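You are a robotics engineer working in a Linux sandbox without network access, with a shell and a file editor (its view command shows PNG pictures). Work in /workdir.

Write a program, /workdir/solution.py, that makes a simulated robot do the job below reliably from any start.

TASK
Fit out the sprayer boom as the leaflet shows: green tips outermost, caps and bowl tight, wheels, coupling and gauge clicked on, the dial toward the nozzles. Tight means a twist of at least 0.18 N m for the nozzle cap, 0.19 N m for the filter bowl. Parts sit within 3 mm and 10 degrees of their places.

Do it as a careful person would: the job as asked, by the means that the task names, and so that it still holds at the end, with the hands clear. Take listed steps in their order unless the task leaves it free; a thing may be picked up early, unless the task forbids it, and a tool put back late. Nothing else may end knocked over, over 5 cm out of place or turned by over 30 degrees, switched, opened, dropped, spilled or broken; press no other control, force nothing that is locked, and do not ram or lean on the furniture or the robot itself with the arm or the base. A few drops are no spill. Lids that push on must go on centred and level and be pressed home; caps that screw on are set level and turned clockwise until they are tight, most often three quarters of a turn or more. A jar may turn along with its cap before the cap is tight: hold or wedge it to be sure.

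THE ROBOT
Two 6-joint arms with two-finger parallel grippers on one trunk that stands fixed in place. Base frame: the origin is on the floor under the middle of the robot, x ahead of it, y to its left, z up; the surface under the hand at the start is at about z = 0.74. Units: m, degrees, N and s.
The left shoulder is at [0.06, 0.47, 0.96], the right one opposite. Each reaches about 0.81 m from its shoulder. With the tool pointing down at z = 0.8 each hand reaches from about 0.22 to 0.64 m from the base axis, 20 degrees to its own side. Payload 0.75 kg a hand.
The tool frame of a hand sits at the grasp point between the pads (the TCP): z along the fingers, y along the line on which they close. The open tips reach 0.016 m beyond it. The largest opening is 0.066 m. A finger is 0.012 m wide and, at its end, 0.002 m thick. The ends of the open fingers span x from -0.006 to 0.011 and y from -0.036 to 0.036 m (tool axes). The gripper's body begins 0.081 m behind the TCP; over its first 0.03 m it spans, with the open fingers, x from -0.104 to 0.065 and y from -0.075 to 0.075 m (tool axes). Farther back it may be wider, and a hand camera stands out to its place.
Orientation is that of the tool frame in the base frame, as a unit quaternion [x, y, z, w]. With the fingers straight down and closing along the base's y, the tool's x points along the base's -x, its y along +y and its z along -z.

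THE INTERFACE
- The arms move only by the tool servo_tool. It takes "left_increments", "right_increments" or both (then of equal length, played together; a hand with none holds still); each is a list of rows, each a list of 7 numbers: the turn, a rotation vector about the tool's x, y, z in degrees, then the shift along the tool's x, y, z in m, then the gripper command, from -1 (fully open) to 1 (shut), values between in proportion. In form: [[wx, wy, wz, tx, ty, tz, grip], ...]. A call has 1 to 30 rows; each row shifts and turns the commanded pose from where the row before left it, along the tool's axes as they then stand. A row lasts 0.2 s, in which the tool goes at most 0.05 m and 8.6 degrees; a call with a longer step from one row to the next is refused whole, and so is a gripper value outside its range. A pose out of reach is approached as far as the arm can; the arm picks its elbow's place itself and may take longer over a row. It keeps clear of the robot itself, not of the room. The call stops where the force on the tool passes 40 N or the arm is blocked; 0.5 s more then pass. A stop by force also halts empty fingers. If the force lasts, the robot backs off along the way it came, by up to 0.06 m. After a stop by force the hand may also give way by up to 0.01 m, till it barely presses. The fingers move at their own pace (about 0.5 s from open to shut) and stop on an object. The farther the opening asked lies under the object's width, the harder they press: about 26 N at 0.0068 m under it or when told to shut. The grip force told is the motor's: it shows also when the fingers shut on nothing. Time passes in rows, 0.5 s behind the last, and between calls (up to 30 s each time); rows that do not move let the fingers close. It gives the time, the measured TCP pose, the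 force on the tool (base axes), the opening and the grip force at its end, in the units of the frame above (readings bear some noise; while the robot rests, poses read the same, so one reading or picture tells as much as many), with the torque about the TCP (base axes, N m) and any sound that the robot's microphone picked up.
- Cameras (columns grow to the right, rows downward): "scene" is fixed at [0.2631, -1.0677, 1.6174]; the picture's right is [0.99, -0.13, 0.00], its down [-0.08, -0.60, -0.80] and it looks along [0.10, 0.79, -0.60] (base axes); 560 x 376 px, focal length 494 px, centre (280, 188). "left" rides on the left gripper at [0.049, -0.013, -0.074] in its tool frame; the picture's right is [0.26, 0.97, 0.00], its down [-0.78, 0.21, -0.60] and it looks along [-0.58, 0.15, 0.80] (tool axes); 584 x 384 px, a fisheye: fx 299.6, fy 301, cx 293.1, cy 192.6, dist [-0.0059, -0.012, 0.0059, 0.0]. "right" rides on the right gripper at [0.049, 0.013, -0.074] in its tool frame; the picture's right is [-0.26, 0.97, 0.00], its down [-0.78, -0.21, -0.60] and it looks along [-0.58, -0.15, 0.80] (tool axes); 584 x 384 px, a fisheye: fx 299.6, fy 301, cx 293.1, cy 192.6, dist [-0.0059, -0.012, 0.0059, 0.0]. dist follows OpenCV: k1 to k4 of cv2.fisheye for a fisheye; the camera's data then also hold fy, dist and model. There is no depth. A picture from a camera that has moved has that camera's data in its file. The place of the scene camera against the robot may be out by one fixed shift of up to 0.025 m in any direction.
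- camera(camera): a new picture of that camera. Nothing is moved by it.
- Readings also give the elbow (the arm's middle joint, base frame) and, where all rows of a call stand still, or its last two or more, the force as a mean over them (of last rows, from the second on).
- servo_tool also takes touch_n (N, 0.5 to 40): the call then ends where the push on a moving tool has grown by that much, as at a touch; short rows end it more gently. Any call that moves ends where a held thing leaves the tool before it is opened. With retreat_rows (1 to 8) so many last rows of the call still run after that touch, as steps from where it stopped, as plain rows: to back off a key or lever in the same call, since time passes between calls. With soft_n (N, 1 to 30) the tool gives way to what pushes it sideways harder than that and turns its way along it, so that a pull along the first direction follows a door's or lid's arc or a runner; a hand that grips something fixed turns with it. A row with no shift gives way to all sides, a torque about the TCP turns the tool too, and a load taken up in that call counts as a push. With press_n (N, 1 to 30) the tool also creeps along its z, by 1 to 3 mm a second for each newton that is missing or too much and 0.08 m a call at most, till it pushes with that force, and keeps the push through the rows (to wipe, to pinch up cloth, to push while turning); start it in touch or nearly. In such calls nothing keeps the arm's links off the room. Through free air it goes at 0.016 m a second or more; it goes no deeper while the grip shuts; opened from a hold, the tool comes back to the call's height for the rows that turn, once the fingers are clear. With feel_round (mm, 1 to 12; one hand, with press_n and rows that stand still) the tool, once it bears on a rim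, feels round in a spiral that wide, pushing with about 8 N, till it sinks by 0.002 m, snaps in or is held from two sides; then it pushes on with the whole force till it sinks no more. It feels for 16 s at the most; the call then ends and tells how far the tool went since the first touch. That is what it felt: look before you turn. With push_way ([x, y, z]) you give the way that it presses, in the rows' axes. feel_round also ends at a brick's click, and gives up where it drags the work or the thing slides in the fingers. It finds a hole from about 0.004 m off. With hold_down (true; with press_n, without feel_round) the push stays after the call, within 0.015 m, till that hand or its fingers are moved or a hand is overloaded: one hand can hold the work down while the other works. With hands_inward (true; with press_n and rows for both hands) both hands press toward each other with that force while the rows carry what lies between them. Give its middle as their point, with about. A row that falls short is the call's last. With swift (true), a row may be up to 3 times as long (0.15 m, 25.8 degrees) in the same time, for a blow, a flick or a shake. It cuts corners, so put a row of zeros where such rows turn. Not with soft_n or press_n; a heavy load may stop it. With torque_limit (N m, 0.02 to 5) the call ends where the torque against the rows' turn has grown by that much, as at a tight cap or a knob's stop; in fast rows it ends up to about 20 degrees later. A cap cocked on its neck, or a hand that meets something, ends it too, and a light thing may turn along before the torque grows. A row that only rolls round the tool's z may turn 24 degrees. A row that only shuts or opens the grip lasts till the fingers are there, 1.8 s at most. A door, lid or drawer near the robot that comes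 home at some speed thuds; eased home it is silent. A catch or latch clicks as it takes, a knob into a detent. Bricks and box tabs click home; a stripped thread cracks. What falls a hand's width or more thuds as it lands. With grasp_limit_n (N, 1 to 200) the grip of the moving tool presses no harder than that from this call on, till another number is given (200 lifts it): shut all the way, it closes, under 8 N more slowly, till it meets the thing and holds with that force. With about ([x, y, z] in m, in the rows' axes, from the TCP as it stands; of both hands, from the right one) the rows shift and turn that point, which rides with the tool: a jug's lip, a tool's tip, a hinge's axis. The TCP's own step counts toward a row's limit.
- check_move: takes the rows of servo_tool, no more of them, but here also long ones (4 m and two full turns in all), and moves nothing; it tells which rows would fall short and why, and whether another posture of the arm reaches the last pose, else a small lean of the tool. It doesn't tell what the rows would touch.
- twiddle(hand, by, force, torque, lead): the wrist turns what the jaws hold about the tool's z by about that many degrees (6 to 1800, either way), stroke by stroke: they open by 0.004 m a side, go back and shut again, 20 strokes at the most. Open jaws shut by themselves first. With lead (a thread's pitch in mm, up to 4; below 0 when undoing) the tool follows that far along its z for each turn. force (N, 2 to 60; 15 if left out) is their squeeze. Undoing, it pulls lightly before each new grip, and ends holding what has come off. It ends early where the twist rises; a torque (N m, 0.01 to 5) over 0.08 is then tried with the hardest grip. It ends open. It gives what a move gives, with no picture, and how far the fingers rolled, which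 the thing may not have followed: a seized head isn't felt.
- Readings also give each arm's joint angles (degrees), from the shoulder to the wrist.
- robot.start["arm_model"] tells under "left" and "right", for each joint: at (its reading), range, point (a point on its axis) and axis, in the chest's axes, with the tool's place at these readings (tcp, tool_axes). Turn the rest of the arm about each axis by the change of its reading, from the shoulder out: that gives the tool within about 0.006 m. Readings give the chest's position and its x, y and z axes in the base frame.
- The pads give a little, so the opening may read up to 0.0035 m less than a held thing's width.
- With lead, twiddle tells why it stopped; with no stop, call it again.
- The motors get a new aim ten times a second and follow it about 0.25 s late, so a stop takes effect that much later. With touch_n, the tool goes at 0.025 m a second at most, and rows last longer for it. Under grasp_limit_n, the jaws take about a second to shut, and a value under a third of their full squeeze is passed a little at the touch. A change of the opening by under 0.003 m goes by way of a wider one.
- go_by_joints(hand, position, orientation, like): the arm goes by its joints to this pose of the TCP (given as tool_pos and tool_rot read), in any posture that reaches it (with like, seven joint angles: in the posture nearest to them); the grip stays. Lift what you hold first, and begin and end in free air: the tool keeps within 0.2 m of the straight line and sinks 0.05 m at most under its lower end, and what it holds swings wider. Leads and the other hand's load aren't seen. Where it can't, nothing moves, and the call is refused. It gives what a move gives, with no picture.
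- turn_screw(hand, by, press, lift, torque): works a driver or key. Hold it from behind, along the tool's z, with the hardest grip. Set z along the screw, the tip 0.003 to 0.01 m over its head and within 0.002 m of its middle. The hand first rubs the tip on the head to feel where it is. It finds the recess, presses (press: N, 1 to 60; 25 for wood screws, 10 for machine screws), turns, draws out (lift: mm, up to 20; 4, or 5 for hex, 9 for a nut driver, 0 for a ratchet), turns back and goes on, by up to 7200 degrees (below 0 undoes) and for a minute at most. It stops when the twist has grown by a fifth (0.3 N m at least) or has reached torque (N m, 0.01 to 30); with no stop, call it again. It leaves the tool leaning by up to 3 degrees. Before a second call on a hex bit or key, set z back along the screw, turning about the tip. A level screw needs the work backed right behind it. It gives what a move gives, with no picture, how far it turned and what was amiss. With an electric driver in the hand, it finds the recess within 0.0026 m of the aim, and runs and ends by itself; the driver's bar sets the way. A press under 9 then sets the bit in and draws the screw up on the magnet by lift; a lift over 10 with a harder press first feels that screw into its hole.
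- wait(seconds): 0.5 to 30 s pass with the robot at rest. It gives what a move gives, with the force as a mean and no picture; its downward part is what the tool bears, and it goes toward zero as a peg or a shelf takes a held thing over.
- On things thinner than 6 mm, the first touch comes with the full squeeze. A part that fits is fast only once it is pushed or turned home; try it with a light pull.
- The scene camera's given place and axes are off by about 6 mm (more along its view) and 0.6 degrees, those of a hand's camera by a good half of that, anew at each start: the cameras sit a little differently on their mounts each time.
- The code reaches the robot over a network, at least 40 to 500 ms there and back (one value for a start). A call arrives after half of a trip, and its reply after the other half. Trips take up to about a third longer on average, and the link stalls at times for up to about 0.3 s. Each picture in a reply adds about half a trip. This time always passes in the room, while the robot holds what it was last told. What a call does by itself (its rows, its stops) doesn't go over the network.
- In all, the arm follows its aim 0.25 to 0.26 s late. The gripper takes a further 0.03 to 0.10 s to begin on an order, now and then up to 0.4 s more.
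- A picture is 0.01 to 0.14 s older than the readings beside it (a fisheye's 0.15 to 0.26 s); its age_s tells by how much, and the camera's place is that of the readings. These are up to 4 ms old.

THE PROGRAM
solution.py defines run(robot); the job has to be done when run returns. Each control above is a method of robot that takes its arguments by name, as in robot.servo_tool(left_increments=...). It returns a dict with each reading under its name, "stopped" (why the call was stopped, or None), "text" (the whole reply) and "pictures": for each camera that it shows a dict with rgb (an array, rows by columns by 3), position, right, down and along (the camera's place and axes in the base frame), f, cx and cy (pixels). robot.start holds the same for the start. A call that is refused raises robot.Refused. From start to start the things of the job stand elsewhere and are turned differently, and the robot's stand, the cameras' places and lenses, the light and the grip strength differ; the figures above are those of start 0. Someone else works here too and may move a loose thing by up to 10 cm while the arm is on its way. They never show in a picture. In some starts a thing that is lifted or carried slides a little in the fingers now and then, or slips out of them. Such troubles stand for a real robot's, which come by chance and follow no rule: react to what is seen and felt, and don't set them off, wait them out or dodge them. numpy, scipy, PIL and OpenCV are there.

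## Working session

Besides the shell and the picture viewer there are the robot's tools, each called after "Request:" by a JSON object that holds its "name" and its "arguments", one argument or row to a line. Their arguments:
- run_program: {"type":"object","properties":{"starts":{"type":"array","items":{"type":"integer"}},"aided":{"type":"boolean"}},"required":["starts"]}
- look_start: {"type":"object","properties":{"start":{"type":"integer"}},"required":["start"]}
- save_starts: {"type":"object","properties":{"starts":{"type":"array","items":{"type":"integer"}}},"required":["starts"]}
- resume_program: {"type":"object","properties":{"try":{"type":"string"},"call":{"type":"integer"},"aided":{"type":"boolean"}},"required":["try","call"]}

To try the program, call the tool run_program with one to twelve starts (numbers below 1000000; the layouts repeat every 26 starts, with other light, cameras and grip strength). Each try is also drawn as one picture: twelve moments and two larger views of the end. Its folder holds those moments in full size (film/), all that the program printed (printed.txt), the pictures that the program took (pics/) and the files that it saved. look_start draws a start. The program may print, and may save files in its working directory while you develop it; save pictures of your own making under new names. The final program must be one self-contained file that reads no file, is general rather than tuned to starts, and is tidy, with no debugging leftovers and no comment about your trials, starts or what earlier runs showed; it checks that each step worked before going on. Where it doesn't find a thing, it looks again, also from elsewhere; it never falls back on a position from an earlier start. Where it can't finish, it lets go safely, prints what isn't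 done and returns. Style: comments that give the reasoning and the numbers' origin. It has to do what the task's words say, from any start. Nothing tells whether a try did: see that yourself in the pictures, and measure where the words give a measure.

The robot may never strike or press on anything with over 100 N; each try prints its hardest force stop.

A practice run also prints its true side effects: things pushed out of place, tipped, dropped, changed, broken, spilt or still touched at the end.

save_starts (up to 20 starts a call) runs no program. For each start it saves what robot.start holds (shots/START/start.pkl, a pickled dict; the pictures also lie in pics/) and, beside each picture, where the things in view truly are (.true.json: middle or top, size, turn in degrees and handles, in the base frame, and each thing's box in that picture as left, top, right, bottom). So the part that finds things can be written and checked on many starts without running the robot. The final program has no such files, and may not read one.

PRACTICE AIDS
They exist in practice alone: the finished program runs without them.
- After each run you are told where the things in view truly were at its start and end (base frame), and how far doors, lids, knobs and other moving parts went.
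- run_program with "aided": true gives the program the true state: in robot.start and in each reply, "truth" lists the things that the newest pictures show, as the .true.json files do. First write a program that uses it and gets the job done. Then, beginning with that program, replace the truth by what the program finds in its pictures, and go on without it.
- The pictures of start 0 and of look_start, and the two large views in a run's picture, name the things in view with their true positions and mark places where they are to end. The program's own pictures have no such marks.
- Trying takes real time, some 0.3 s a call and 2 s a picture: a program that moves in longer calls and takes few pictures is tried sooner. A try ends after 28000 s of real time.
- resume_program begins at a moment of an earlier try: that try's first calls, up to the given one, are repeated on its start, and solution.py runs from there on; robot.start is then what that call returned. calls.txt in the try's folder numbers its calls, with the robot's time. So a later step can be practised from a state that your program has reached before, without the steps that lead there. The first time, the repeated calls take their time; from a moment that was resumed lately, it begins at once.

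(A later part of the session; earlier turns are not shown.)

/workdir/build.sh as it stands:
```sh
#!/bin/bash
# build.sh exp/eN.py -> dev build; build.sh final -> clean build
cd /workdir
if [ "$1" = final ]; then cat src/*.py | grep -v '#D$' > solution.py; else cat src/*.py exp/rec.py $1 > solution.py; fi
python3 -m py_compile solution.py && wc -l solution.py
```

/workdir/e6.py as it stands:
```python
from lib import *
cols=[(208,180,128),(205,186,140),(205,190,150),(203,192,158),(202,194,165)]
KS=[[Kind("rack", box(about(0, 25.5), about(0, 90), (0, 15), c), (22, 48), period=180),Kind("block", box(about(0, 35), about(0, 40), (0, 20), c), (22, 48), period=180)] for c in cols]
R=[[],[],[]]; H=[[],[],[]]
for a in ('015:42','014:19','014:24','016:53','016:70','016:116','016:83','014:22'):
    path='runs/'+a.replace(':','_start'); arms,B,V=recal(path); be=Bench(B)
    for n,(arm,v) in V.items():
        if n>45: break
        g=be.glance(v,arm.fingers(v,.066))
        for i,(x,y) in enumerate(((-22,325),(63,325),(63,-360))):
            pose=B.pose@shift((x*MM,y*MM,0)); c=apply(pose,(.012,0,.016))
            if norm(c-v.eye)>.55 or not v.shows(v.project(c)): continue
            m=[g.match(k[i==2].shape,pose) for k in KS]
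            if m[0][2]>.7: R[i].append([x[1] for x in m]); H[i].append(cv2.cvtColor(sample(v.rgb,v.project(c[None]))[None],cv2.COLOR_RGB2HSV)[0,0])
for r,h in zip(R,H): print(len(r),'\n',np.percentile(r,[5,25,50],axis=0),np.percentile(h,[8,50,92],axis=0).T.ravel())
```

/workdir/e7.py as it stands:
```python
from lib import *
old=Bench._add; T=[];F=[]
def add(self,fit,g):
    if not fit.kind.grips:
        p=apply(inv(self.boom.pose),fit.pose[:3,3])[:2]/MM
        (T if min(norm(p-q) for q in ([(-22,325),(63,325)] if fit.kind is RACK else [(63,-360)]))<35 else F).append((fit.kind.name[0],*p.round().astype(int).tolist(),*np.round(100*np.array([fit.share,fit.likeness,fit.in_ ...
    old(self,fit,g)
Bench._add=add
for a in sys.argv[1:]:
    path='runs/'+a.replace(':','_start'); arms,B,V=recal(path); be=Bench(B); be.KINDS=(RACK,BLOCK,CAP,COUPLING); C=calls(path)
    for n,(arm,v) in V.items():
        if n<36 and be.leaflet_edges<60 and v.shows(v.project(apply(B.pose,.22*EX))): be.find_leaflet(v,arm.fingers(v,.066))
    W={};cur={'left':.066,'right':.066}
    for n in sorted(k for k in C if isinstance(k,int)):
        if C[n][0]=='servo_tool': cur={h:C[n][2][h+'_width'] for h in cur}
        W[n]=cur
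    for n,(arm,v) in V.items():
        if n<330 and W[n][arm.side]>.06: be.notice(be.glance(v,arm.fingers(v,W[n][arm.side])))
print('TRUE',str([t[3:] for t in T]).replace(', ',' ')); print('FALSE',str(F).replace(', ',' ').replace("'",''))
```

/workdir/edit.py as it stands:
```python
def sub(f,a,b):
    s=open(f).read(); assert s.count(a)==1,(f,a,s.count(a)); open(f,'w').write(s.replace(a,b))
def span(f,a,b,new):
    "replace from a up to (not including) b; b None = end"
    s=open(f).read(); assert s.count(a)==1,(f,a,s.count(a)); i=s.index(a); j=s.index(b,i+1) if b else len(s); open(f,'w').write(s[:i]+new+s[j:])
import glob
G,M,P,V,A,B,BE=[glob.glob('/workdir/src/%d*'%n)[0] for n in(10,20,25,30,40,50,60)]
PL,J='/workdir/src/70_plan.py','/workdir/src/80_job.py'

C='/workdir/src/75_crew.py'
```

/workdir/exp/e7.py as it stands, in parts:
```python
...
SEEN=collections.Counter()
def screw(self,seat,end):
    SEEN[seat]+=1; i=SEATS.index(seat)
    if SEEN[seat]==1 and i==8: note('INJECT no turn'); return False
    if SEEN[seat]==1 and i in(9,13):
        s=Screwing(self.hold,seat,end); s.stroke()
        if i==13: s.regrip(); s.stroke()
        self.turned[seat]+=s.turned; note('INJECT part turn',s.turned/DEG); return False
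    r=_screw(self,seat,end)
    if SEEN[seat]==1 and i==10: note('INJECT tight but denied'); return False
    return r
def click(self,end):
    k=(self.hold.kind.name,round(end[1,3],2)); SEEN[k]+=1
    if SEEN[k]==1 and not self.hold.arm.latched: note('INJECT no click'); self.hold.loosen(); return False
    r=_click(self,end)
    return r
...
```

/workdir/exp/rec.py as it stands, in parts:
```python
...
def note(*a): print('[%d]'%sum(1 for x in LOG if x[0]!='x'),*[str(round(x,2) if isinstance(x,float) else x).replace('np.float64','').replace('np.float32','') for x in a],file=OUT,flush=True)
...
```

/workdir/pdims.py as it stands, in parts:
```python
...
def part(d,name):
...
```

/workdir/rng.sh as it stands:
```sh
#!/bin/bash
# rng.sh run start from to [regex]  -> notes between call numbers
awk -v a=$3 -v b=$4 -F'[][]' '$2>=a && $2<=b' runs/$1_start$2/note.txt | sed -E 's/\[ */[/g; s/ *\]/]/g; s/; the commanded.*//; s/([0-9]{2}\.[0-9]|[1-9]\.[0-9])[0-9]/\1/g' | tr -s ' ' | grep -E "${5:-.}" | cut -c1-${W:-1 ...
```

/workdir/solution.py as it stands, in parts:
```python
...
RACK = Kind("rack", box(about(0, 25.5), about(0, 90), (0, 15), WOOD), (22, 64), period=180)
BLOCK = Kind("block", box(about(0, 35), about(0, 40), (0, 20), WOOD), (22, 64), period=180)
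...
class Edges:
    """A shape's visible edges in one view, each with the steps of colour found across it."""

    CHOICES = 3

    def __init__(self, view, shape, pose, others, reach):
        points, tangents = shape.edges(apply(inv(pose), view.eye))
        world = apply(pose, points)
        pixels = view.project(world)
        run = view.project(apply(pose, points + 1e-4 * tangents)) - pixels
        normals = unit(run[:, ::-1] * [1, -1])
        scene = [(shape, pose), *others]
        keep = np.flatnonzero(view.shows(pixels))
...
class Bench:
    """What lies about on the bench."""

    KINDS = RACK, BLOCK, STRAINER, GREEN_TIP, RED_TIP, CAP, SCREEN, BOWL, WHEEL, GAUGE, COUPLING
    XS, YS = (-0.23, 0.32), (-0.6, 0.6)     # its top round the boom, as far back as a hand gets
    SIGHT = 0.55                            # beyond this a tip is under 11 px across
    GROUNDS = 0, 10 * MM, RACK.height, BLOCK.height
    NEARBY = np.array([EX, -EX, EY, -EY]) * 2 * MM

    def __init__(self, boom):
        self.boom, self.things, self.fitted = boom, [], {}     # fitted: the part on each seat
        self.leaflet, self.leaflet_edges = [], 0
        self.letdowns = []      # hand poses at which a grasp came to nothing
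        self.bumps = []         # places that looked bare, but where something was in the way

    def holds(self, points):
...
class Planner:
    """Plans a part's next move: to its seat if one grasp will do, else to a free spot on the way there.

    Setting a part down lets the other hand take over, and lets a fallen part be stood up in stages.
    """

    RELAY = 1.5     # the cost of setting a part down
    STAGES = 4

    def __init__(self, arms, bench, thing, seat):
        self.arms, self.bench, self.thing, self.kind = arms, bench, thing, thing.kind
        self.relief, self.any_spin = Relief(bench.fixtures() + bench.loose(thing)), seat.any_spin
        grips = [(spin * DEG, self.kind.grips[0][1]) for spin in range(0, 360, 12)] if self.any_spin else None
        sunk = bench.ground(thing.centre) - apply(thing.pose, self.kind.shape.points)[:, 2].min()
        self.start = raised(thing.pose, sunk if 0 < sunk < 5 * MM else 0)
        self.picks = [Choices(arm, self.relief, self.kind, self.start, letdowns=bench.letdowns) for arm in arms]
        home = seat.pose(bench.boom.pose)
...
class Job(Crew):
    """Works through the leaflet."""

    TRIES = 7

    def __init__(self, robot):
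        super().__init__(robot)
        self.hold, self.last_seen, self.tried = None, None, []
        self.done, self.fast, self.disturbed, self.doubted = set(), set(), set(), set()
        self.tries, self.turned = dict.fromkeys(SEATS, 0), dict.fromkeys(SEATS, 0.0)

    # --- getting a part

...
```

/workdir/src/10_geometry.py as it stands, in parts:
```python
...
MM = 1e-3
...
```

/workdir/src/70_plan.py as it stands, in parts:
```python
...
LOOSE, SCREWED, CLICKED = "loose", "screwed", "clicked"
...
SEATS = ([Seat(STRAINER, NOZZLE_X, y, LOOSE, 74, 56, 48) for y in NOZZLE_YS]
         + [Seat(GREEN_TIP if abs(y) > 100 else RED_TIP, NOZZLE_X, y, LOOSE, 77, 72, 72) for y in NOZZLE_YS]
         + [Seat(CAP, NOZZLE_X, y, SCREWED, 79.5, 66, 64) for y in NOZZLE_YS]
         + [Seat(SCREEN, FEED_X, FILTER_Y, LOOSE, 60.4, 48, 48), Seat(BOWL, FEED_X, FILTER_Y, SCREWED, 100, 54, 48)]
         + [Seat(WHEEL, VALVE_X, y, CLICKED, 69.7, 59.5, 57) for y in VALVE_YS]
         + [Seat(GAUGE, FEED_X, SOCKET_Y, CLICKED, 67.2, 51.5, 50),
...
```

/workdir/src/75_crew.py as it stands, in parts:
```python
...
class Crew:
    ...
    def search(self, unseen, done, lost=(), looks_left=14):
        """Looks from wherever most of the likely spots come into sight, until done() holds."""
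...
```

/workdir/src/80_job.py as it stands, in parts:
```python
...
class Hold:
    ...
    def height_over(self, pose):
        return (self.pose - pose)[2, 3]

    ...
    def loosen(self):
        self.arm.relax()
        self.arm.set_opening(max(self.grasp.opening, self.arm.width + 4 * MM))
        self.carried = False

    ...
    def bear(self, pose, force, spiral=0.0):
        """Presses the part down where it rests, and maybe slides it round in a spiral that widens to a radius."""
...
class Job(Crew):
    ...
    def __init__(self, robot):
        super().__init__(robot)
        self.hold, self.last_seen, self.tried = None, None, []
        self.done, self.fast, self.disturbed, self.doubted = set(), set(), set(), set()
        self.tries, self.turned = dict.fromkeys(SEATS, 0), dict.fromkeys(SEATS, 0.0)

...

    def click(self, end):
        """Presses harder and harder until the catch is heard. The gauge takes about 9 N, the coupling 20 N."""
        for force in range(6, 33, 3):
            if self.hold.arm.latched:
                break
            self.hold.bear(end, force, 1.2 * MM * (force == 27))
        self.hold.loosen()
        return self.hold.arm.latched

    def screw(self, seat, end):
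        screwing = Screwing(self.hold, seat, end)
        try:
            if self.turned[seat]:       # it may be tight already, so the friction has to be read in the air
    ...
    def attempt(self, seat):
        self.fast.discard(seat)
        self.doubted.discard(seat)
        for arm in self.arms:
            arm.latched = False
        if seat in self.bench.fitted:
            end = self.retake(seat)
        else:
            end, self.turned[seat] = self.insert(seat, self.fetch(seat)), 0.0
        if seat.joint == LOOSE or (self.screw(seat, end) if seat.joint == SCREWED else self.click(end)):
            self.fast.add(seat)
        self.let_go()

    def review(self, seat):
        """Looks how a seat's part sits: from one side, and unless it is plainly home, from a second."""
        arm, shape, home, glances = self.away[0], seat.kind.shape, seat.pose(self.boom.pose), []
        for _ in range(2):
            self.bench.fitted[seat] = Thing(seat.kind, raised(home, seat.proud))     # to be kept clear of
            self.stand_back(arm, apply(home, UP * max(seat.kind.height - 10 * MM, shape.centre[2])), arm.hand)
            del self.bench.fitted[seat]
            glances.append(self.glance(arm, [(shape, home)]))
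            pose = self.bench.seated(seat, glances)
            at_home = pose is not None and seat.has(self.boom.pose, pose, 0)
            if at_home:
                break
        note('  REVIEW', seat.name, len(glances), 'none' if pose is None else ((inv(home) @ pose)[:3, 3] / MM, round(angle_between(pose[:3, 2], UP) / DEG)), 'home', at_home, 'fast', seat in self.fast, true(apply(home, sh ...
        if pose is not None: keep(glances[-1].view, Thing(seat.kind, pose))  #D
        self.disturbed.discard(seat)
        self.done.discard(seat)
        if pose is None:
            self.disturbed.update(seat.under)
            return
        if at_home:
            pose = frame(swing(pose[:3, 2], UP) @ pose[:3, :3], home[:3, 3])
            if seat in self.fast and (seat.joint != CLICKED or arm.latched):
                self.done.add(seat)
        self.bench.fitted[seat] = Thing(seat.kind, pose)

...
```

```bash
cd /workdir; n=$(grep "SEAT gauge" runs/019_start24/note.txt | head -1 | sed -E 's/^\[([0-9]+).*/\1/'); W=150 ./rng.sh 019 24 $n 1200 "SEAT|pick|INJ|RETAKE|REVIEW|heard|push|bear|stir|shut|held" | head -75
```

```text
[923] REVIEW valve wheel at -100 mm along the boom 1 (array([0.11, -0.17, 1.0]), 1) home True fast True TRUE [-8.4 -4.8 1.3] z[58. 79.] tilt 0 yaw 144
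[923] SEAT gauge at -32 mm along the boom 1 t 1961.9
[923] pick gauge [0.48 -0.42 0.77] right direct 2.5 pitch 36 lean 36 open 30.0
[932] shut 21.2 24.6 pinch [0.97 -0. -4.1]
[934] held 0.63 w 21.2 pinch [0.99 -0.54 -5.8] dfoot [-0.59 0.35 -1.2] drot [-0.99 -0.82 0.28] TRUE none
[937] held 0.63 w 21.2 pinch [1.4 -0.18 -6.2] dfoot [1.7 0.72 -1.3] drot [-0.58 1.7 -0.13] TRUE none
[940] push foot [-0.9 -0.23 9.7] goal 10.2 F [-3.9, -3.3, 0.5] w 21.2
[941] push foot [-0.61 0.02 1.1] goal 1.7 F [1.4, 1.1, 2.8] w 21.2
[941] INJECT no click
[942] ! heard: snap
[951] REVIEW gauge at -32 mm along the boom 2 (array([-0.52, 0.06, -0.43]), 1) home True fast False TRUE none
[951] SEAT gauge at -32 mm along the boom 2 t 2027.3
[951] RETAKE gauge at -32 mm along the boom
[957] shut 21.2 25.2 pinch [1.4 0.47 -3.4]
[958] bear 6 foot [-0.7 -0.02 0.3] goal 0.2 F [4.9, 3.3, 4.6] w 21.2
[959] bear 9 foot [-0.76 -0.2 0.47] goal 0.3 F [0.2, -0.2, 5.1] w 21.2
[960] bear 12 foot [-0.78 -0.32 0.47] goal 0.47 F [-0.1, 2.0, 6.2] w 21.2
[961] bear 15 foot [-0.63 -0.75 0.61] goal 0.47 F [-2.1, 1.0, 5.9] w 21.2
[962] bear 18 foot [-0.51 -0.97 0.52] goal 0.61 F [7.0, 6.7, 11.4] w 21.2
[963] bear 21 foot [-0.73 -1.2 0.48] goal 0.52 F [-1.0, 0.7, 13.5] w 21.2
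[964] bear 24 foot [-0.33 -1.5 0.78] goal 0.48 F [4.7, 6.2, 17.4] w 21.2
[965] stir foot [-0.6 -4.4 -10.2] goal 0.78 F [14.6, 14.3, 12.7] w 21.2
[966] bear 30 foot [-0.77 -8.5 -24.9] goal -10.2 F [1.4, 1.5, 22.9] w 22.0
[974] REVIEW gauge at -32 mm along the boom 1 (array([-0.39, 0.06, 0.21]), 1) home True fast False TRUE none
[974] SEAT gauge at -32 mm along the boom 3 t 2075.4
[974] RETAKE gauge at -32 mm along the boom
[980] shut 21.2 24.9 pinch [1.2 -0.71 -3.6]
[981] bear 6 foot [0.76 0.16 0.42] goal 0.43 F [8.9, 6.8, 1.3] w 21.2
[982] bear 9 foot [1.0 0.04 0.62] goal 0.42 F [1.9, 3.3, 1.8] w 21.2
[983] bear 12 foot [1.0 -0.2 0.6] goal 0.62 F [5.1, 4.6, 4.9] w 21.2
[984] bear 15 foot [1.3 -0.63 0.66] goal 0.6 F [-0.1, 1.5, 6.8] w 21.2
[985] bear 18 foot [1.3 -0.92 0.65] goal 0.66 F [6.4, 5.4, 10.3] w 21.2
[986] bear 21 foot [1.4 -1.1 0.74] goal 0.65 F [6.8, 7.0, 13.6] w 21.2
[987] bear 24 foot [1.3 -1.3 0.83] goal 0.74 F [9.8, 8.3, 14.6] w 21.2
[988] stir foot [0.89 -4.0 -9.4] goal 0.83 F [9.9, 10.7, 15.0] w 21.2
[989] bear 30 foot [1.1 -8.1 -24.8] goal -9.4 F [8.6, 5.7, 23.3] w 22.0
[997] REVIEW gauge at -32 mm along the boom 1 (array([-0.43, 0.06, 0.31]), 1) home True fast False TRUE none
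[997] SEAT gauge at -32 mm along the boom 4 t 2120.8
[997] RETAKE gauge at -32 mm along the boom
[1002] shut 21.2 25.5 pinch [-0.29 0.7 -3.7]
[1003] bear 6 foot [-0.28 -0.11 -0.31] goal -0.4 F [2.2, 1.3, 11.0] w 21.2
[1004] bear 9 foot [-0.26 -0.05 -0.3] goal -0.31 F [3.5, 2.3, 11.7] w 21.2
[1005] bear 12 foot [-0.24 -0. -0.21] goal -0.3 F [-2.4, -2.0, 14.1] w 21.2
[1006] bear 15 foot [-0.24 -0.31 -0.23] goal -0.21 F [1.9, 2.6, 15.6] w 21.2
[1007] bear 18 foot [-0.09 -0.47 -0.24] goal -0.23 F [0.6, 2.2, 20.0] w 21.2
[1008] bear 21 foot [-0.03 -0.77 -0.45] goal -0.24 F [4.5, 4.6, 22.7] w 21.5
[1009] bear 24 foot [-0.18 -2.6 -7.4] goal -0.45 F [-2.1, -0.6, 22.5] w 21.7
[1010] stir foot [-0.31 -5.5 -18.7] goal -7.4 F [11.1, 9.7, 14.4] w 21.2
[1011] bear 30 foot [-0.13 -8.4 -32.3] goal -18.7 F [2.8, 0.8, 26.6] w 20.6
[1021] REVIEW gauge at -32 mm along the boom 2 (array([-0.31, 0.05, -0.26]), 1) home True fast False TRUE none
[1021] SEAT gauge at -32 mm along the boom 5 t 2171.3
[1021] RETAKE gauge at -32 mm along the boom
[1026] shut 21.2 25.3 pinch [0.5 0.92 -4.0]
[1027] bear 6 foot [-1.1 0.28 -0.31] goal -0.4 F [-1.8, -1.9, 11.2] w 21.2
[1028] bear 9 foot [-1.0 0.26 -0.31] goal -0.31 F [-3.8, -2.5, 11.7] w 21.2
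[1029] bear 12 foot [-1.2 -0.08 -0.33] goal -0.31 F [-1.5, -0.4, 16.9] w 21.2
[1030] bear 15 foot [-1.2 -0.08 -0.23] goal -0.33 F [-5.1, -3.0, 18.3] w 21.2
[1031] bear 18 foot [-1.1 -0.24 -0.26] goal -0.23 F [-5.0, -0.9, 19.5] w 21.2
[1032] bear 21 foot [-1.0 -0.84 -1.8] goal -0.26 F [-1.8, 0.2, 20.0] w 21.5
[1033] bear 24 foot [-1.2 -2.7 -8.3] goal -1.8 F [-2.8, 1.0, 22.6] w 21.5
[1034] stir foot [-1. -5.3 -20.3] goal -8.3 F [9.2, 8.8, 14.0] w 21.2
[1035] bear 30 foot [-0.43 -7.9 -32.3] goal -20.3 F [6.4, 3.4, 29.0] w 21.5
[1045] REVIEW gauge at -32 mm along the boom 2 (array([-0.62, 0.04, -0.43]), 1) home True fast False TRUE none
[1045] SEAT gauge at -32 mm along the boom 6 t 2221.6
[1045] RETAKE gauge at -32 mm along the boom
[1053] shut 21.2 25.2 pinch [-0.73 0.02 -4.3]
[1054] bear 6 foot [0.11 -0.22 0.5] goal 0.17 F [-7.8, -5.0, 7.1] w 21.2
[1055] bear 9 foot [-0.03 -0.46 0.37] goal 0.5 F [-0.8, -0.8, 10.0] w 21.2
[1056] bear 12 foot [-0.03 -0.56 0.47] goal 0.37 F [-0.8, -0.6, 12.8] w 21.2
[1057] bear 15 foot [-0.3 -0.51 0.56] goal 0.47 F [-1.3, -0.5, 13.2] w 21.2
[1058] bear 18 foot [-0.13 -0.71 0.55] goal 0.56 F [3.9, 4.8, 15.3] w 21.2
[1059] bear 21 foot [0.03 -0.99 0.52] goal 0.55 F [3.1, 5.0, 18.9] w 21.2
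[1060] bear 24 foot [0.2 -1.0 0.52] goal 0.52 F [0.1, 0.6, 21.2] w 21.2
[1061] stir foot [-0.13 -4.9 -9.4] goal 0.52 F [13.8, 11.1, 13.6] w 21.2
[1062] bear 30 foot [0.46 -7.9 -23.4] goal -9.4 F [6.3, 4.7, 23.0] w 21.5
```

```bash
cd /workdir && python3 - <<'EOF'
import glob,re,collections
R=collections.defaultdict(list)
for f in sorted(glob.glob('runs/01[5678]_start*/note.txt')):
    seat=None; last=None; grip=None
    for l in open(f):
        if ' SEAT ' in l: seat=l.split('SEAT ')[1].split(' at')[0]; last=None
        if ' shut ' in l: grip=float(l.split()[3])
        m=re.search(r'(bear \d+|stir|push) foot \[\s*(\S+)\s+(\S+)\s+([^\s\]]+)',l)
        if m: last=(m.group(1).replace('bear ',''),round(float(m.group(4))),round(grip))
        if 'REVIEW' in l and seat in('valve wheel','gauge','coupling') and last: R[seat].append(last); last=None
for k,v in R.items():
    print(k,sorted(collections.Counter(x[0] for x in v).items()),'low',[x for x in v if x[1]<-2])
EOF
```

```text
valve wheel [('12', 14), ('15', 17), ('18', 1), ('21', 1), ('6', 38), ('9', 21), ('push', 4)] low []
gauge [('12', 21), ('15', 5), ('18', 2), ('6', 10), ('9', 13), ('push', 1)] low [('9', -3, 24)]
coupling [('15', 17), ('18', 25), ('21', 5), ('24', 1)] low [('18', -3, 21), ('21', -8, 21)]
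```

```bash
cd /workdir && export OMP_NUM_THREADS=1 && cat > ed15.py <<'EOF'
from edit import *
span(J,'''    def click(self, end):''','''    def screw(self''','''    def click(self, end):
        """Presses harder and harder, until the catch is heard or the fingers slide down the part.

        The wheels and the gauge take about 9 N, the coupling 20 N.
        """
        for force in range(6, 33, 3):
            if self.hold.arm.latched or self.hold.height_over(end) < -10 * MM:
                break
            self.hold.bear(end, force, 1.2 * MM * (force == 27))
        self.hold.loosen()

''')
sub(J,'''        self.fast.discard(seat)
        self.doubted.discard(seat)
        for arm in self.arms:
            arm.latched = False
''','''        """One try at a seat, with a new part or with the one that is on it."""
        for arm in self.arms:
            arm.latched = self.fast[seat] and seat in self.bench.fitted     # a catch is heard only once
        self.fast[seat] = False
        self.doubted.discard(seat)
''')
sub(J,'''        if seat.joint == LOOSE or (self.screw(seat, end) if seat.joint == SCREWED else self.click(end)):
            self.fast.add(seat)
''','''        if seat.joint == CLICKED:
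            self.click(end)
        else:
            self.fast[seat] = seat.joint == LOOSE or self.screw(seat, end)
''')
sub(J,'''        self.done, self.fast, self.disturbed, self.doubted = set(), set(), set(), set()
''','''        self.done, self.disturbed, self.doubted = set(), set(), set()       # disturbed: worked on since it was seen
        self.fast = dict.fromkeys(SEATS, False)     # as far as feel and sound tell
''')
sub(J,'''        self.disturbed.discard(seat)
        self.done.discard(seat)
''','''        self.disturbed.discard(seat)
        self.done.discard(seat)
        if seat.joint == CLICKED:       # a catch may still take, or let go, as the fingers leave
            self.fast[seat] = arm.latched
''')
sub(J,'''            if seat in self.fast and (seat.joint != CLICKED or arm.latched):
''','''            if self.fast[seat]:
''')
sub(J,"'fast', seat in self.fast,","'fast', self.fast[seat], arm.latched,")
EOF
python3 ed15.py; grep -n "self.fast" src/80_job.py | cut -c1-130; sed -i 's/    r=_click(self,end)/    r=_click(self,end)/' exp/e7.py; n=$(grep "does not go on" runs/019_start19/note.txt | head -1 | sed -E 's/^\[([0-9]+).*/\1/'); W=170 ./rng.sh 019 19 $((n-42)) $((n+1)) "SEAT|pick|REVIEW|heard|push|stir|shut|held|TROUBLE" | head -40
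```

```text
217:        self.fast = dict.fromkeys(SEATS, False)     # as far as feel and sound tell
474:            arm.latched = self.fast[seat] and seat in self.bench.fitted     # a catch is heard only once
475:        self.fast[seat] = False
484:            self.fast[seat] = seat.joint == LOOSE or self.screw(seat, end)
499:        note('  REVIEW', seat.name, len(glances), 'none' if pose is None else ((inv(home) @ pose)[:3, 3] / MM, round(angle_bet
504:            self.fast[seat] = arm.latched
510:            if self.fast[seat]:
[116] shut 19.9 24.2 pinch [0.6 -0.03 -3.9]
[118] held 0.56 w 19.9 pinch [0.03 0.45 -2.8] dfoot [-0.76 0.39 1.1] drot [0.18 -0.45 -0.08] TRUE [4. -0.8 2.] z[27. 56.] tilt 0 yaw -129
[120] held 0.55 w 19.9 pinch [0.16 0.4 -3.0] dfoot [0.52 -0.18 -0.37] drot [0.26 0.9 -0.11] TRUE [3.3 -2.5 1.3] z[83. 113.] tilt 2 yaw -170
[123] push foot [0.94 -2.6 24.0] goal 16.9 F [-1.2, 1.5, 5.6] w 19.9
[124] stir foot [1.0 0.36 24.0] goal 24.0 F [6.7, -7.1, 0.8] w 19.5
[125] push foot [1.7 -1.0 23.4] goal 16.0 F [-1.5, 2.3, 5.2] w 19.5
[127] held 0.54 w 19.5 pinch [0.03 0.38 -3.9] dfoot [5.8 0.09 -4.5] drot [-0.21 14.9 0.13] TRUE [3.2 -2.3 1.4] z[82. 116.] tilt 15 yaw -174
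[129] held 0.55 w 19.5 pinch [-0.19 0.5 -3.3] dfoot [-0.23 0.23 0.6] drot [-0.17 -0.03 0.14] TRUE [3.4 -1.4 0.5] z[88. 117.] tilt 1 yaw -174
[132] push foot [0.09 -0.21 24.4] goal 19.9 F [-3.5, 3.6, 5.8] w 19.5
[133] stir foot [0.18 0.99 24.1] goal 24.4 F [5.7, -5.3, 1.4] w 19.5
[134] push foot [1.1 -1.0 23.5] goal 16.1 F [-2.3, 4.3, 8.4] w 19.5
[136] held 0.55 w 19.5 pinch [-0.53 0.43 -4.3] dfoot [5.7 -0.43 -7.9] drot [0.78 19.7 -0.33] TRUE [3.1 -1.7 1.2] z[80. 115.] tilt 19 yaw -175
[138] held 0.57 w 19.5 pinch [-0.5 0.3 -4.4] dfoot [-0.56 0.11 0.79] drot [-0.27 -2.3 0.43] TRUE [5.4 -0.6 0.1] z[79. 109.] tilt 1 yaw 137
[141] push foot [0.99 -0.07 25.4] goal 23.2 F [1.5, -1.2, 2.2] w 19.5
[142] push foot [0.45 -1.5 24.9] goal 17.4 F [-5.1, 2.8, 3.9] w 19.5
[143] stir foot [0.75 -0.94 24.0] goal 24.9 F [9.4, -8.5, -1.1] w 19.5
[144] push foot [0.64 -3.0 22.9] goal 16.0 F [-6.1, 5.5, 3.5] w 19.5
[146] held 0.5 w 19.5 pinch [-0.8 0.41 -3.5] dfoot [-0.49 0.26 1.1] drot [-0.17 -0.71 0.26] TRUE [4.8 -0.6 0.4] z[86. 116.] tilt 3 yaw 137
[148] held 0.51 w 19.5 pinch [-0.83 0.52 -3.5] dfoot [-0.02 -0.05 0.06] drot [0.19 0.04 -0.29] TRUE [4.9 -0.8 0.6] z[86. 116.] tilt 1 yaw 136
[151] push foot [0.26 -0.1 24.9] goal 22.1 F [-1.3, 0.6, 3.3] w 19.5
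[152] push foot [0.32 -0.78 24.7] goal 16.9 F [-5.8, 5.5, 8.1] w 19.5
[153] stir foot [2.0 0.42 24.9] goal 24.7 F [7.4, -4.8, 1.8] w 19.5
[154] push foot [0.87 -2.5 23.0] goal 16.9 F [-0.9, 0.0, 3.2] w 19.5
[156] held 0.52 w 19.5 pinch [-0.88 0.48 -3.3] dfoot [0.14 0.06 -0.18] drot [-0.15 0.73 0.17] TRUE [5. -0.2 0.5] z[86. 116.] tilt 1 yaw 137
[156] TROUBLE the strainer at -150 mm along the boom does not go on
```

```bash
cd /workdir && ./build.sh "exp/e6.py exp/e7.py" && python3 lint.py | head -3
```

```text
2380 solution.py
unknown attrs ['_replace', 'as_matrix', 'as_rotvec', 'camera', 'cost', 'default_rng', 'end', 'equations', 'format_exc', 'from_matrix', 'from_quat', 'from_rotvec', 'normal', 'process_time', 'servo_tool', 'simplices', 'time', 'x']
unused ['__getattr__']
```

Request:
{"name": "run_program", "arguments": {
  "starts": [24,2,17],
  "aided": true
}}

```text
start 24: the program ran to its end; ended at 2040 s after 985 calls; force stops 0; side effects: none; picture: runs/020_start24/film.png
truly, at the start (base frame, m): nozzle strainer middle [0.622, 0.332, 0.754], turned -24.0 degrees; green spray tip middle [0.345, 0.232, 0.751], turned 21.0 degrees; nozzle strainer middle [0.336, 0.389, 0.754], turned 0.0 degrees; red spray tip middle [0.357, 0.508, 0.751], turned 107.0 degrees; nozzle strainer middle [0.402, 0.471, 0.754], turned 109.0 degrees; red spray tip middle [0.279, 0.044, 0.751], turned 12.0 degrees; nozzle strainer middle [0.382, 0.4, 0.754], turned -39.0 degrees; green spray tip middle [0.631, 0.105, 0.751], turned -8.0 degrees; filter screen middle [0.609, -0.117, 0.766], turned -128.0 degrees; nozzle cap middle [0.637, 0.251, 0.749], turned -117.0 degrees; nozzle cap middle [0.507, 0.499, 0.749], turned 121.0 degrees; nozzle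 cap middle [0.369, 0.176, 0.749], turned -98.0 degrees; nozzle cap middle [0.322, -0.134, 0.749], turned 141.0 degrees; filter bowl middle [0.334, -0.05, 0.77], turned 154.0 degrees; valve wheel middle [0.294, 0.112, 0.75], turned -52.0 degrees; valve wheel middle [0.305, -0.312, 0.75], turned 74.0 degrees
truly, at the end (base frame, m): green spray tip middle [0.435, 0.17, 0.823], turned 15.0 degrees; red spray tip middle [0.435, 0.07, 0.823], turned -164.0 degrees; red spray tip middle [0.435, -0.031, 0.823], turned 60.0 degrees; green spray tip middle [0.435, -0.13, 0.823], turned -14.0 degrees; nozzle cap middle [0.435, 0.07, 0.813], turned -53.0 degrees; nozzle cap middle [0.435, 0.17, 0.813], turned 115.0 degrees; nozzle cap middle [0.435, -0.13, 0.813], turned -75.0 degrees; nozzle cap middle [0.435, -0.03, 0.813], turned -87.0 degrees; filter bowl middle [0.519, 0.062, 0.819], turned 118.0 degrees; valve wheel middle [0.478, 0.12, 0.809], turned -36.0 degrees; valve wheel middle [0.478, -0.08, 0.809], turned 144.0 degrees; pressure gauge middle [0.519, -0.012, 0.829], turned -90.0 degrees; hose coupling middle [0.519, 0.185, 0.815], turned -2.0 degrees; tip block middle [0.45, 0.345, 0.747], turned -90.0 degrees; strainer block middle [0.535, 0.345, 0.748], turned -90.0 degrees; gauge block middle [0.535, -0.34, 0.75], turned -90.0 degrees
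The boom is fitted out.

start 2: the program ran to its end; ended at 1878 s after 971 calls; force stops 0; side effects: none; picture: runs/020_start2/film.png
truly, at the start (base frame, m): nozzle strainer middle [0.314, 0.146, 0.754], turned -139.0 degrees; green spray tip middle [0.402, 0.034, 0.761], turned -51.0 degrees; nozzle strainer middle [0.414, 0.536, 0.754], turned -22.0 degrees; red spray tip middle [0.281, 0.421, 0.751], turned 166.0 degrees; nozzle strainer middle [0.729, 0.316, 0.754], turned -96.0 degrees; red spray tip middle [0.369, 0.47, 0.751], turned 87.0 degrees; nozzle strainer middle [0.657, 0.142, 0.754], turned -173.0 degrees; green spray tip middle [0.366, 0.276, 0.751], turned 64.0 degrees; filter screen middle [0.314, -0.033, 0.766], turned -17.0 degrees; nozzle cap middle [0.38, 0.337, 0.749], turned -142.0 degrees; nozzle cap middle [0.312, 0.059, 0.749], turned 60.0 degrees; nozzle cap middle [0.478, 0.488, 0.749], turned 27.0 degrees; nozzle cap middle [0.308, 0.292, 0.749], turned -8.0 degrees; filter bowl middle [0.354, -0.265, 0.77], turned 26.0 degrees; valve wheel middle [0.657, -0.068, 0.75], turned 2.0 degrees; valve wheel middle [0.479, -0.218, 0.75], turned -119.0 degrees
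truly, at the end (base frame, m): green spray tip middle [0.435, -0.13, 0.823], turned -73.0 degrees; red spray tip middle [0.435, -0.03, 0.823], turned -9.0 degrees; red spray tip middle [0.435, 0.07, 0.823], turned -104.0 degrees; green spray tip middle [0.435, 0.17, 0.823], turned 53.0 degrees; nozzle cap middle [0.435, 0.07, 0.813], turned -30.0 degrees; nozzle cap middle [0.435, -0.03, 0.813], turned -172.0 degrees; nozzle cap middle [0.435, 0.17, 0.813], turned 142.0 degrees; nozzle cap middle [0.435, -0.13, 0.813], turned -162.0 degrees; filter bowl middle [0.519, 0.062, 0.819], turned -18.0 degrees; valve wheel middle [0.478, -0.08, 0.809], turned -71.0 degrees; valve wheel middle [0.478, 0.12, 0.809], turned 23.0 degrees; pressure gauge middle [0.519, -0.012, 0.829], turned -89.0 degrees; hose coupling middle [0.519, 0.185, 0.815], turned 30.0 degrees; tip block middle [0.45, 0.345, 0.747], turned -90.0 degrees; strainer block middle [0.535, 0.345, 0.748], turned -90.0 degrees; gauge block middle [0.535, -0.34, 0.75], turned -90.0 degrees
Setback: injected.
The boom is fitted out.

start 17: the program ran to its end; ended at 2202 s after 1001 calls; force stops 0; side effects: none; picture: runs/020_start17/film.png
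truly, at the start (base frame, m): nozzle strainer middle [0.383, 0.434, 0.754], turned -110.0 degrees; green spray tip middle [0.285, 0.524, 0.751], turned -53.0 degrees; nozzle strainer middle [0.38, 0.571, 0.754], turned -12.0 degrees; red spray tip middle [0.31, 0.19, 0.751], turned 84.0 degrees; nozzle strainer middle [0.323, 0.395, 0.754], turned 87.0 degrees; red spray tip middle [0.404, 0.266, 0.761], turned -128.0 degrees; nozzle strainer middle [0.566, 0.264, 0.754], turned -3.0 degrees; green spray tip middle [0.308, 0.243, 0.751], turned 149.0 degrees; filter screen middle [0.311, -0.023, 0.766], turned 11.0 degrees; nozzle cap middle [0.327, 0.446, 0.749], turned -69.0 degrees; nozzle cap middle [0.382, 0.624, 0.749], turned -35.0 degrees; nozzle cap middle [0.625, 0.254, 0.749], turned 94.0 degrees; nozzle cap middle [0.606, 0.166, 0.749], turned -50.0 degrees; filter bowl middle [0.326, 0.108, 0.77], turned 38.0 degrees; valve wheel middle [0.599, -0.032, 0.75], turned 168.0 degrees; valve wheel middle [0.389, -0.202, 0.75], turned -151.0 degrees
truly, at the end (base frame, m): green spray tip middle [0.435, -0.029, 0.823], turned 119.0 degrees; red spray tip middle [0.434, 0.17, 0.823], turned 108.0 degrees; red spray tip middle [0.435, 0.07, 0.823], turned -130.0 degrees; green spray tip middle [0.435, 0.27, 0.823], turned 148.0 degrees; nozzle cap middle [0.435, 0.07, 0.813], turned -68.0 degrees; nozzle cap middle [0.435, 0.27, 0.813], turned -41.0 degrees; nozzle cap middle [0.435, 0.17, 0.813], turned -124.0 degrees; nozzle cap middle [0.435, -0.03, 0.813], turned 95.0 degrees; filter bowl middle [0.519, 0.162, 0.819], turned 5.0 degrees; valve wheel middle [0.478, 0.02, 0.809], turned -155.0 degrees; valve wheel middle [0.478, 0.22, 0.809], turned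 -84.0 degrees; pressure gauge middle [0.519, 0.088, 0.829], turned -90.0 degrees; hose coupling middle [0.519, 0.285, 0.815], turned -36.0 degrees; tip block middle [0.45, 0.445, 0.747], turned -90.0 degrees; strainer block middle [0.535, 0.445, 0.748], turned -90.0 degrees
Setback: injected.
Setback: the coupling is no longer where it was.
The boom is fitted out.
```

```bash
cd /workdir && ./build.sh final && python3 lint.py && grep -c '.\{121,\}' solution.py; python3 - <<'EOF'
import tokenize,re
T=list(tokenize.generate_tokens(open('/workdir/solution.py').readline))
for t in T:
    if (t.type==tokenize.COMMENT or t.string.startswith('"""')) and re.search(r'\b(starts?|runs?|trials?|tried|earlier|layouts?|practice|debug|truth|showed|was|were|about \d|over 0|under \d)\b',t.string): print(t.start[0],' '.join(t.string.split())[:250])
EOF
grep -n "print(\|open(\|note\b\|keep(\|true(\|time\.\|pickle" solution.py; sed -n '/^def run/,$p' solution.py
```

```text
2288 solution.py
unknown attrs ['Refused', '_replace', 'as_matrix', 'as_rotvec', 'camera', 'cost', 'default_rng', 'end', 'equations', 'from_matrix', 'from_quat', 'from_rotvec', 'normal', 'servo_tool', 'simplices', 'x']
unused []
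0
1 """Fits out the sprayer boom: strainers, tips, caps, screen, bowl, wheels, gauge, coupling, in the leaflet's order. The parts leave about a millimetre of play, while the arms' readings are out by several millimetres and degrees. So everything is meas
422 """A hand camera's fisheye picture and the pose from which it was taken."""
540 """The pose at which a shape's edges lie best on those of some views. belief is the information on the starting pose: a turn about the pivot (a point of the shape, else its centre), then a shift, in the room's axes. share is the part of the edges in 
616 # what the newest sight of the boom adds to that, near where it was had
617 # the angles at which the joints would rest, if nothing were in the way
621 # whether the last sound heard was a snap, rather than the pop of one let go
655 """How awkward a pose is for the arm: 0 at ease, about 1 near a joint's limit, 3 at it, infinite beyond. A nearly straight elbow or wrist counts as a limit, as the arm is unsteady there. """
679 """Where the hand was last sent."""
701 """An earlier view, placed by what is now known of the arm's errors."""
754 """Friction makes each joint trail its aim, so it is aimed ahead by that much. The angles are from moves there and back; the shoulder's grows with the reach. Without this the joints would start one after the other, and a lift would begin with a 7 mm 
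766 """Takes the hand through these poses, one a row, then rests for some rows. Where a move in free air ends shows how the arm sags there, and later moves allow for that. Every move also scatters by about 0.7 mm, so the misses of short ones are averaged
850 # share of edges found; a right fit has over 0.5, a wrong one under 0.3
883 """Corrects where the hand is taken to be, if the view shows enough of the boom; gives the view so placed. The calibration is good to about 1 mm, so a fit that asks for over 4 mm has caught the wrong edges. """
986 """A loose thing, where it was last seen."""
1042 # places that looked bare, but where something was in the way
1089 # A part that is there gives about 0.6 of its edges and 0.5 of its colours, a plain rack 0.75 of its edges.
1525 # The most turn that it can take: the threads run half a turn and three turns, and may take a turn to catch.
1853 """Screws a held part down, stroke by stroke. Turns count clockwise from how it was set on. The hand often has to lean, so it circles the thread's axis instead of rolling about its own. """
1943 # disturbed: worked on since it was seen
2067 """Lowers the part until the bench holds it back, and lets go. In free air the hand's lag stays under 1.5 mm, and the force under 2.5 N. """
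2141 """Whether a tip, which has lain loose for a while, pokes through the held cap. It is doubted only once. Its likeness is over 0.05 if it is there, and about -0.4 if it is not. """
2173 """Presses harder and harder, until the catch is heard or the fingers slide down the part. The wheels and the gauge take about 9 N, the coupling 20 N. """
2253:            print(f"Setback: {trouble}.")
2281:        print(f"Cannot go on: {trouble}.")
2288:    print("Not done: " + "; ".join(undone) + "." if undone else "The boom is fitted out.")
def run(robot):
    job = Job(robot)
    failures = Trouble, robot.Refused, ValueError       # the last where a fit or a plan has nothing to go on
    try:
        job.survey()
        job.fit_out()
    except failures as trouble:
        print(f"Cannot go on: {trouble}.")
        with contextlib.suppress(*failures):
            job.tidy_up()
    for arm in job.away:
        with contextlib.suppress(*failures):
            job.park(arm)
    undone = [seat.name for seat in SEATS if seat not in job.done]
    print("Not done: " + "; ".join(undone) + "." if undone else "The boom is fitted out.")
```

```bash
cd /workdir && cat > ed16.py <<'EOF'
from edit import *
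sub(J,'    TRIES = 7\n','    TRIES = 7       # for a seat; a part that is moved or slips costs one or two\n')
sub(PL,'    STAGES = 4\n','    STAGES = 4      # each stands a part up by about 40 degrees at least, and one may go to changing hands\n')
sub(BE,'    GROUNDS = 0, 10 * MM, RACK.height, BLOCK.height\n','    GROUNDS = 0, 10 * MM, RACK.height, BLOCK.height     # the bench, the boom\'s plate, the racks\n')
sub(V,'    CHOICES = 3\n','    CHOICES = 3     # steps kept for each edge, since a shadow\'s may be the strongest\n')
sub(A,'''        The angles are from moves there and back; the shoulder's grows with the reach. Without
        this the joints would start one after the other, and a lift would begin with a 7 mm swerve.
''','''        The angles are half of each joint's dead band; the shoulder's grows with the reach. Without
        this the joints would set off one after the other, and a lift would begin with a 7 mm swerve.
''')
sub(J,'''        """Whether a tip, which has lain loose for a while, pokes through the held cap. It is doubted only once.
''','''        """Whether a tip, which has lain loose for a while, pokes through the held cap. It is doubted only once.
''')
EOF
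python3 ed16.py && ./build.sh final && python3 lint.py && grep -c '.\{121,\}' solution.py; cp -r src bak/src_021; cp solution.py bak/solution_021.py; md5sum solution.py; python3 -c "
import random; random.seed(2412); s=[random.randrange(1000,999999) for _ in range(22)]; print(s); print([x%26 for x in s])"
```

```text
2288 solution.py
unknown attrs ['Refused', '_replace', 'as_matrix', 'as_rotvec', 'camera', 'cost', 'default_rng', 'end', 'equations', 'from_matrix', 'from_quat', 'from_rotvec', 'normal', 'servo_tool', 'simplices', 'x']
unused []
0
7943eeca929947dd20738e2766db13b6  solution.py
[358571, 495473, 17632, 692772, 236667, 763840, 403288, 993325, 489169, 336963, 876892, 670085, 837504, 801026, 196067, 806283, 27047, 817147, 459260, 763723, 358009, 974502]
[5, 17, 4, 2, 15, 12, 2, 21, 5, 3, 16, 13, 18, 18, 1, 23, 7, 19, 22, 25, 15, 22]
```

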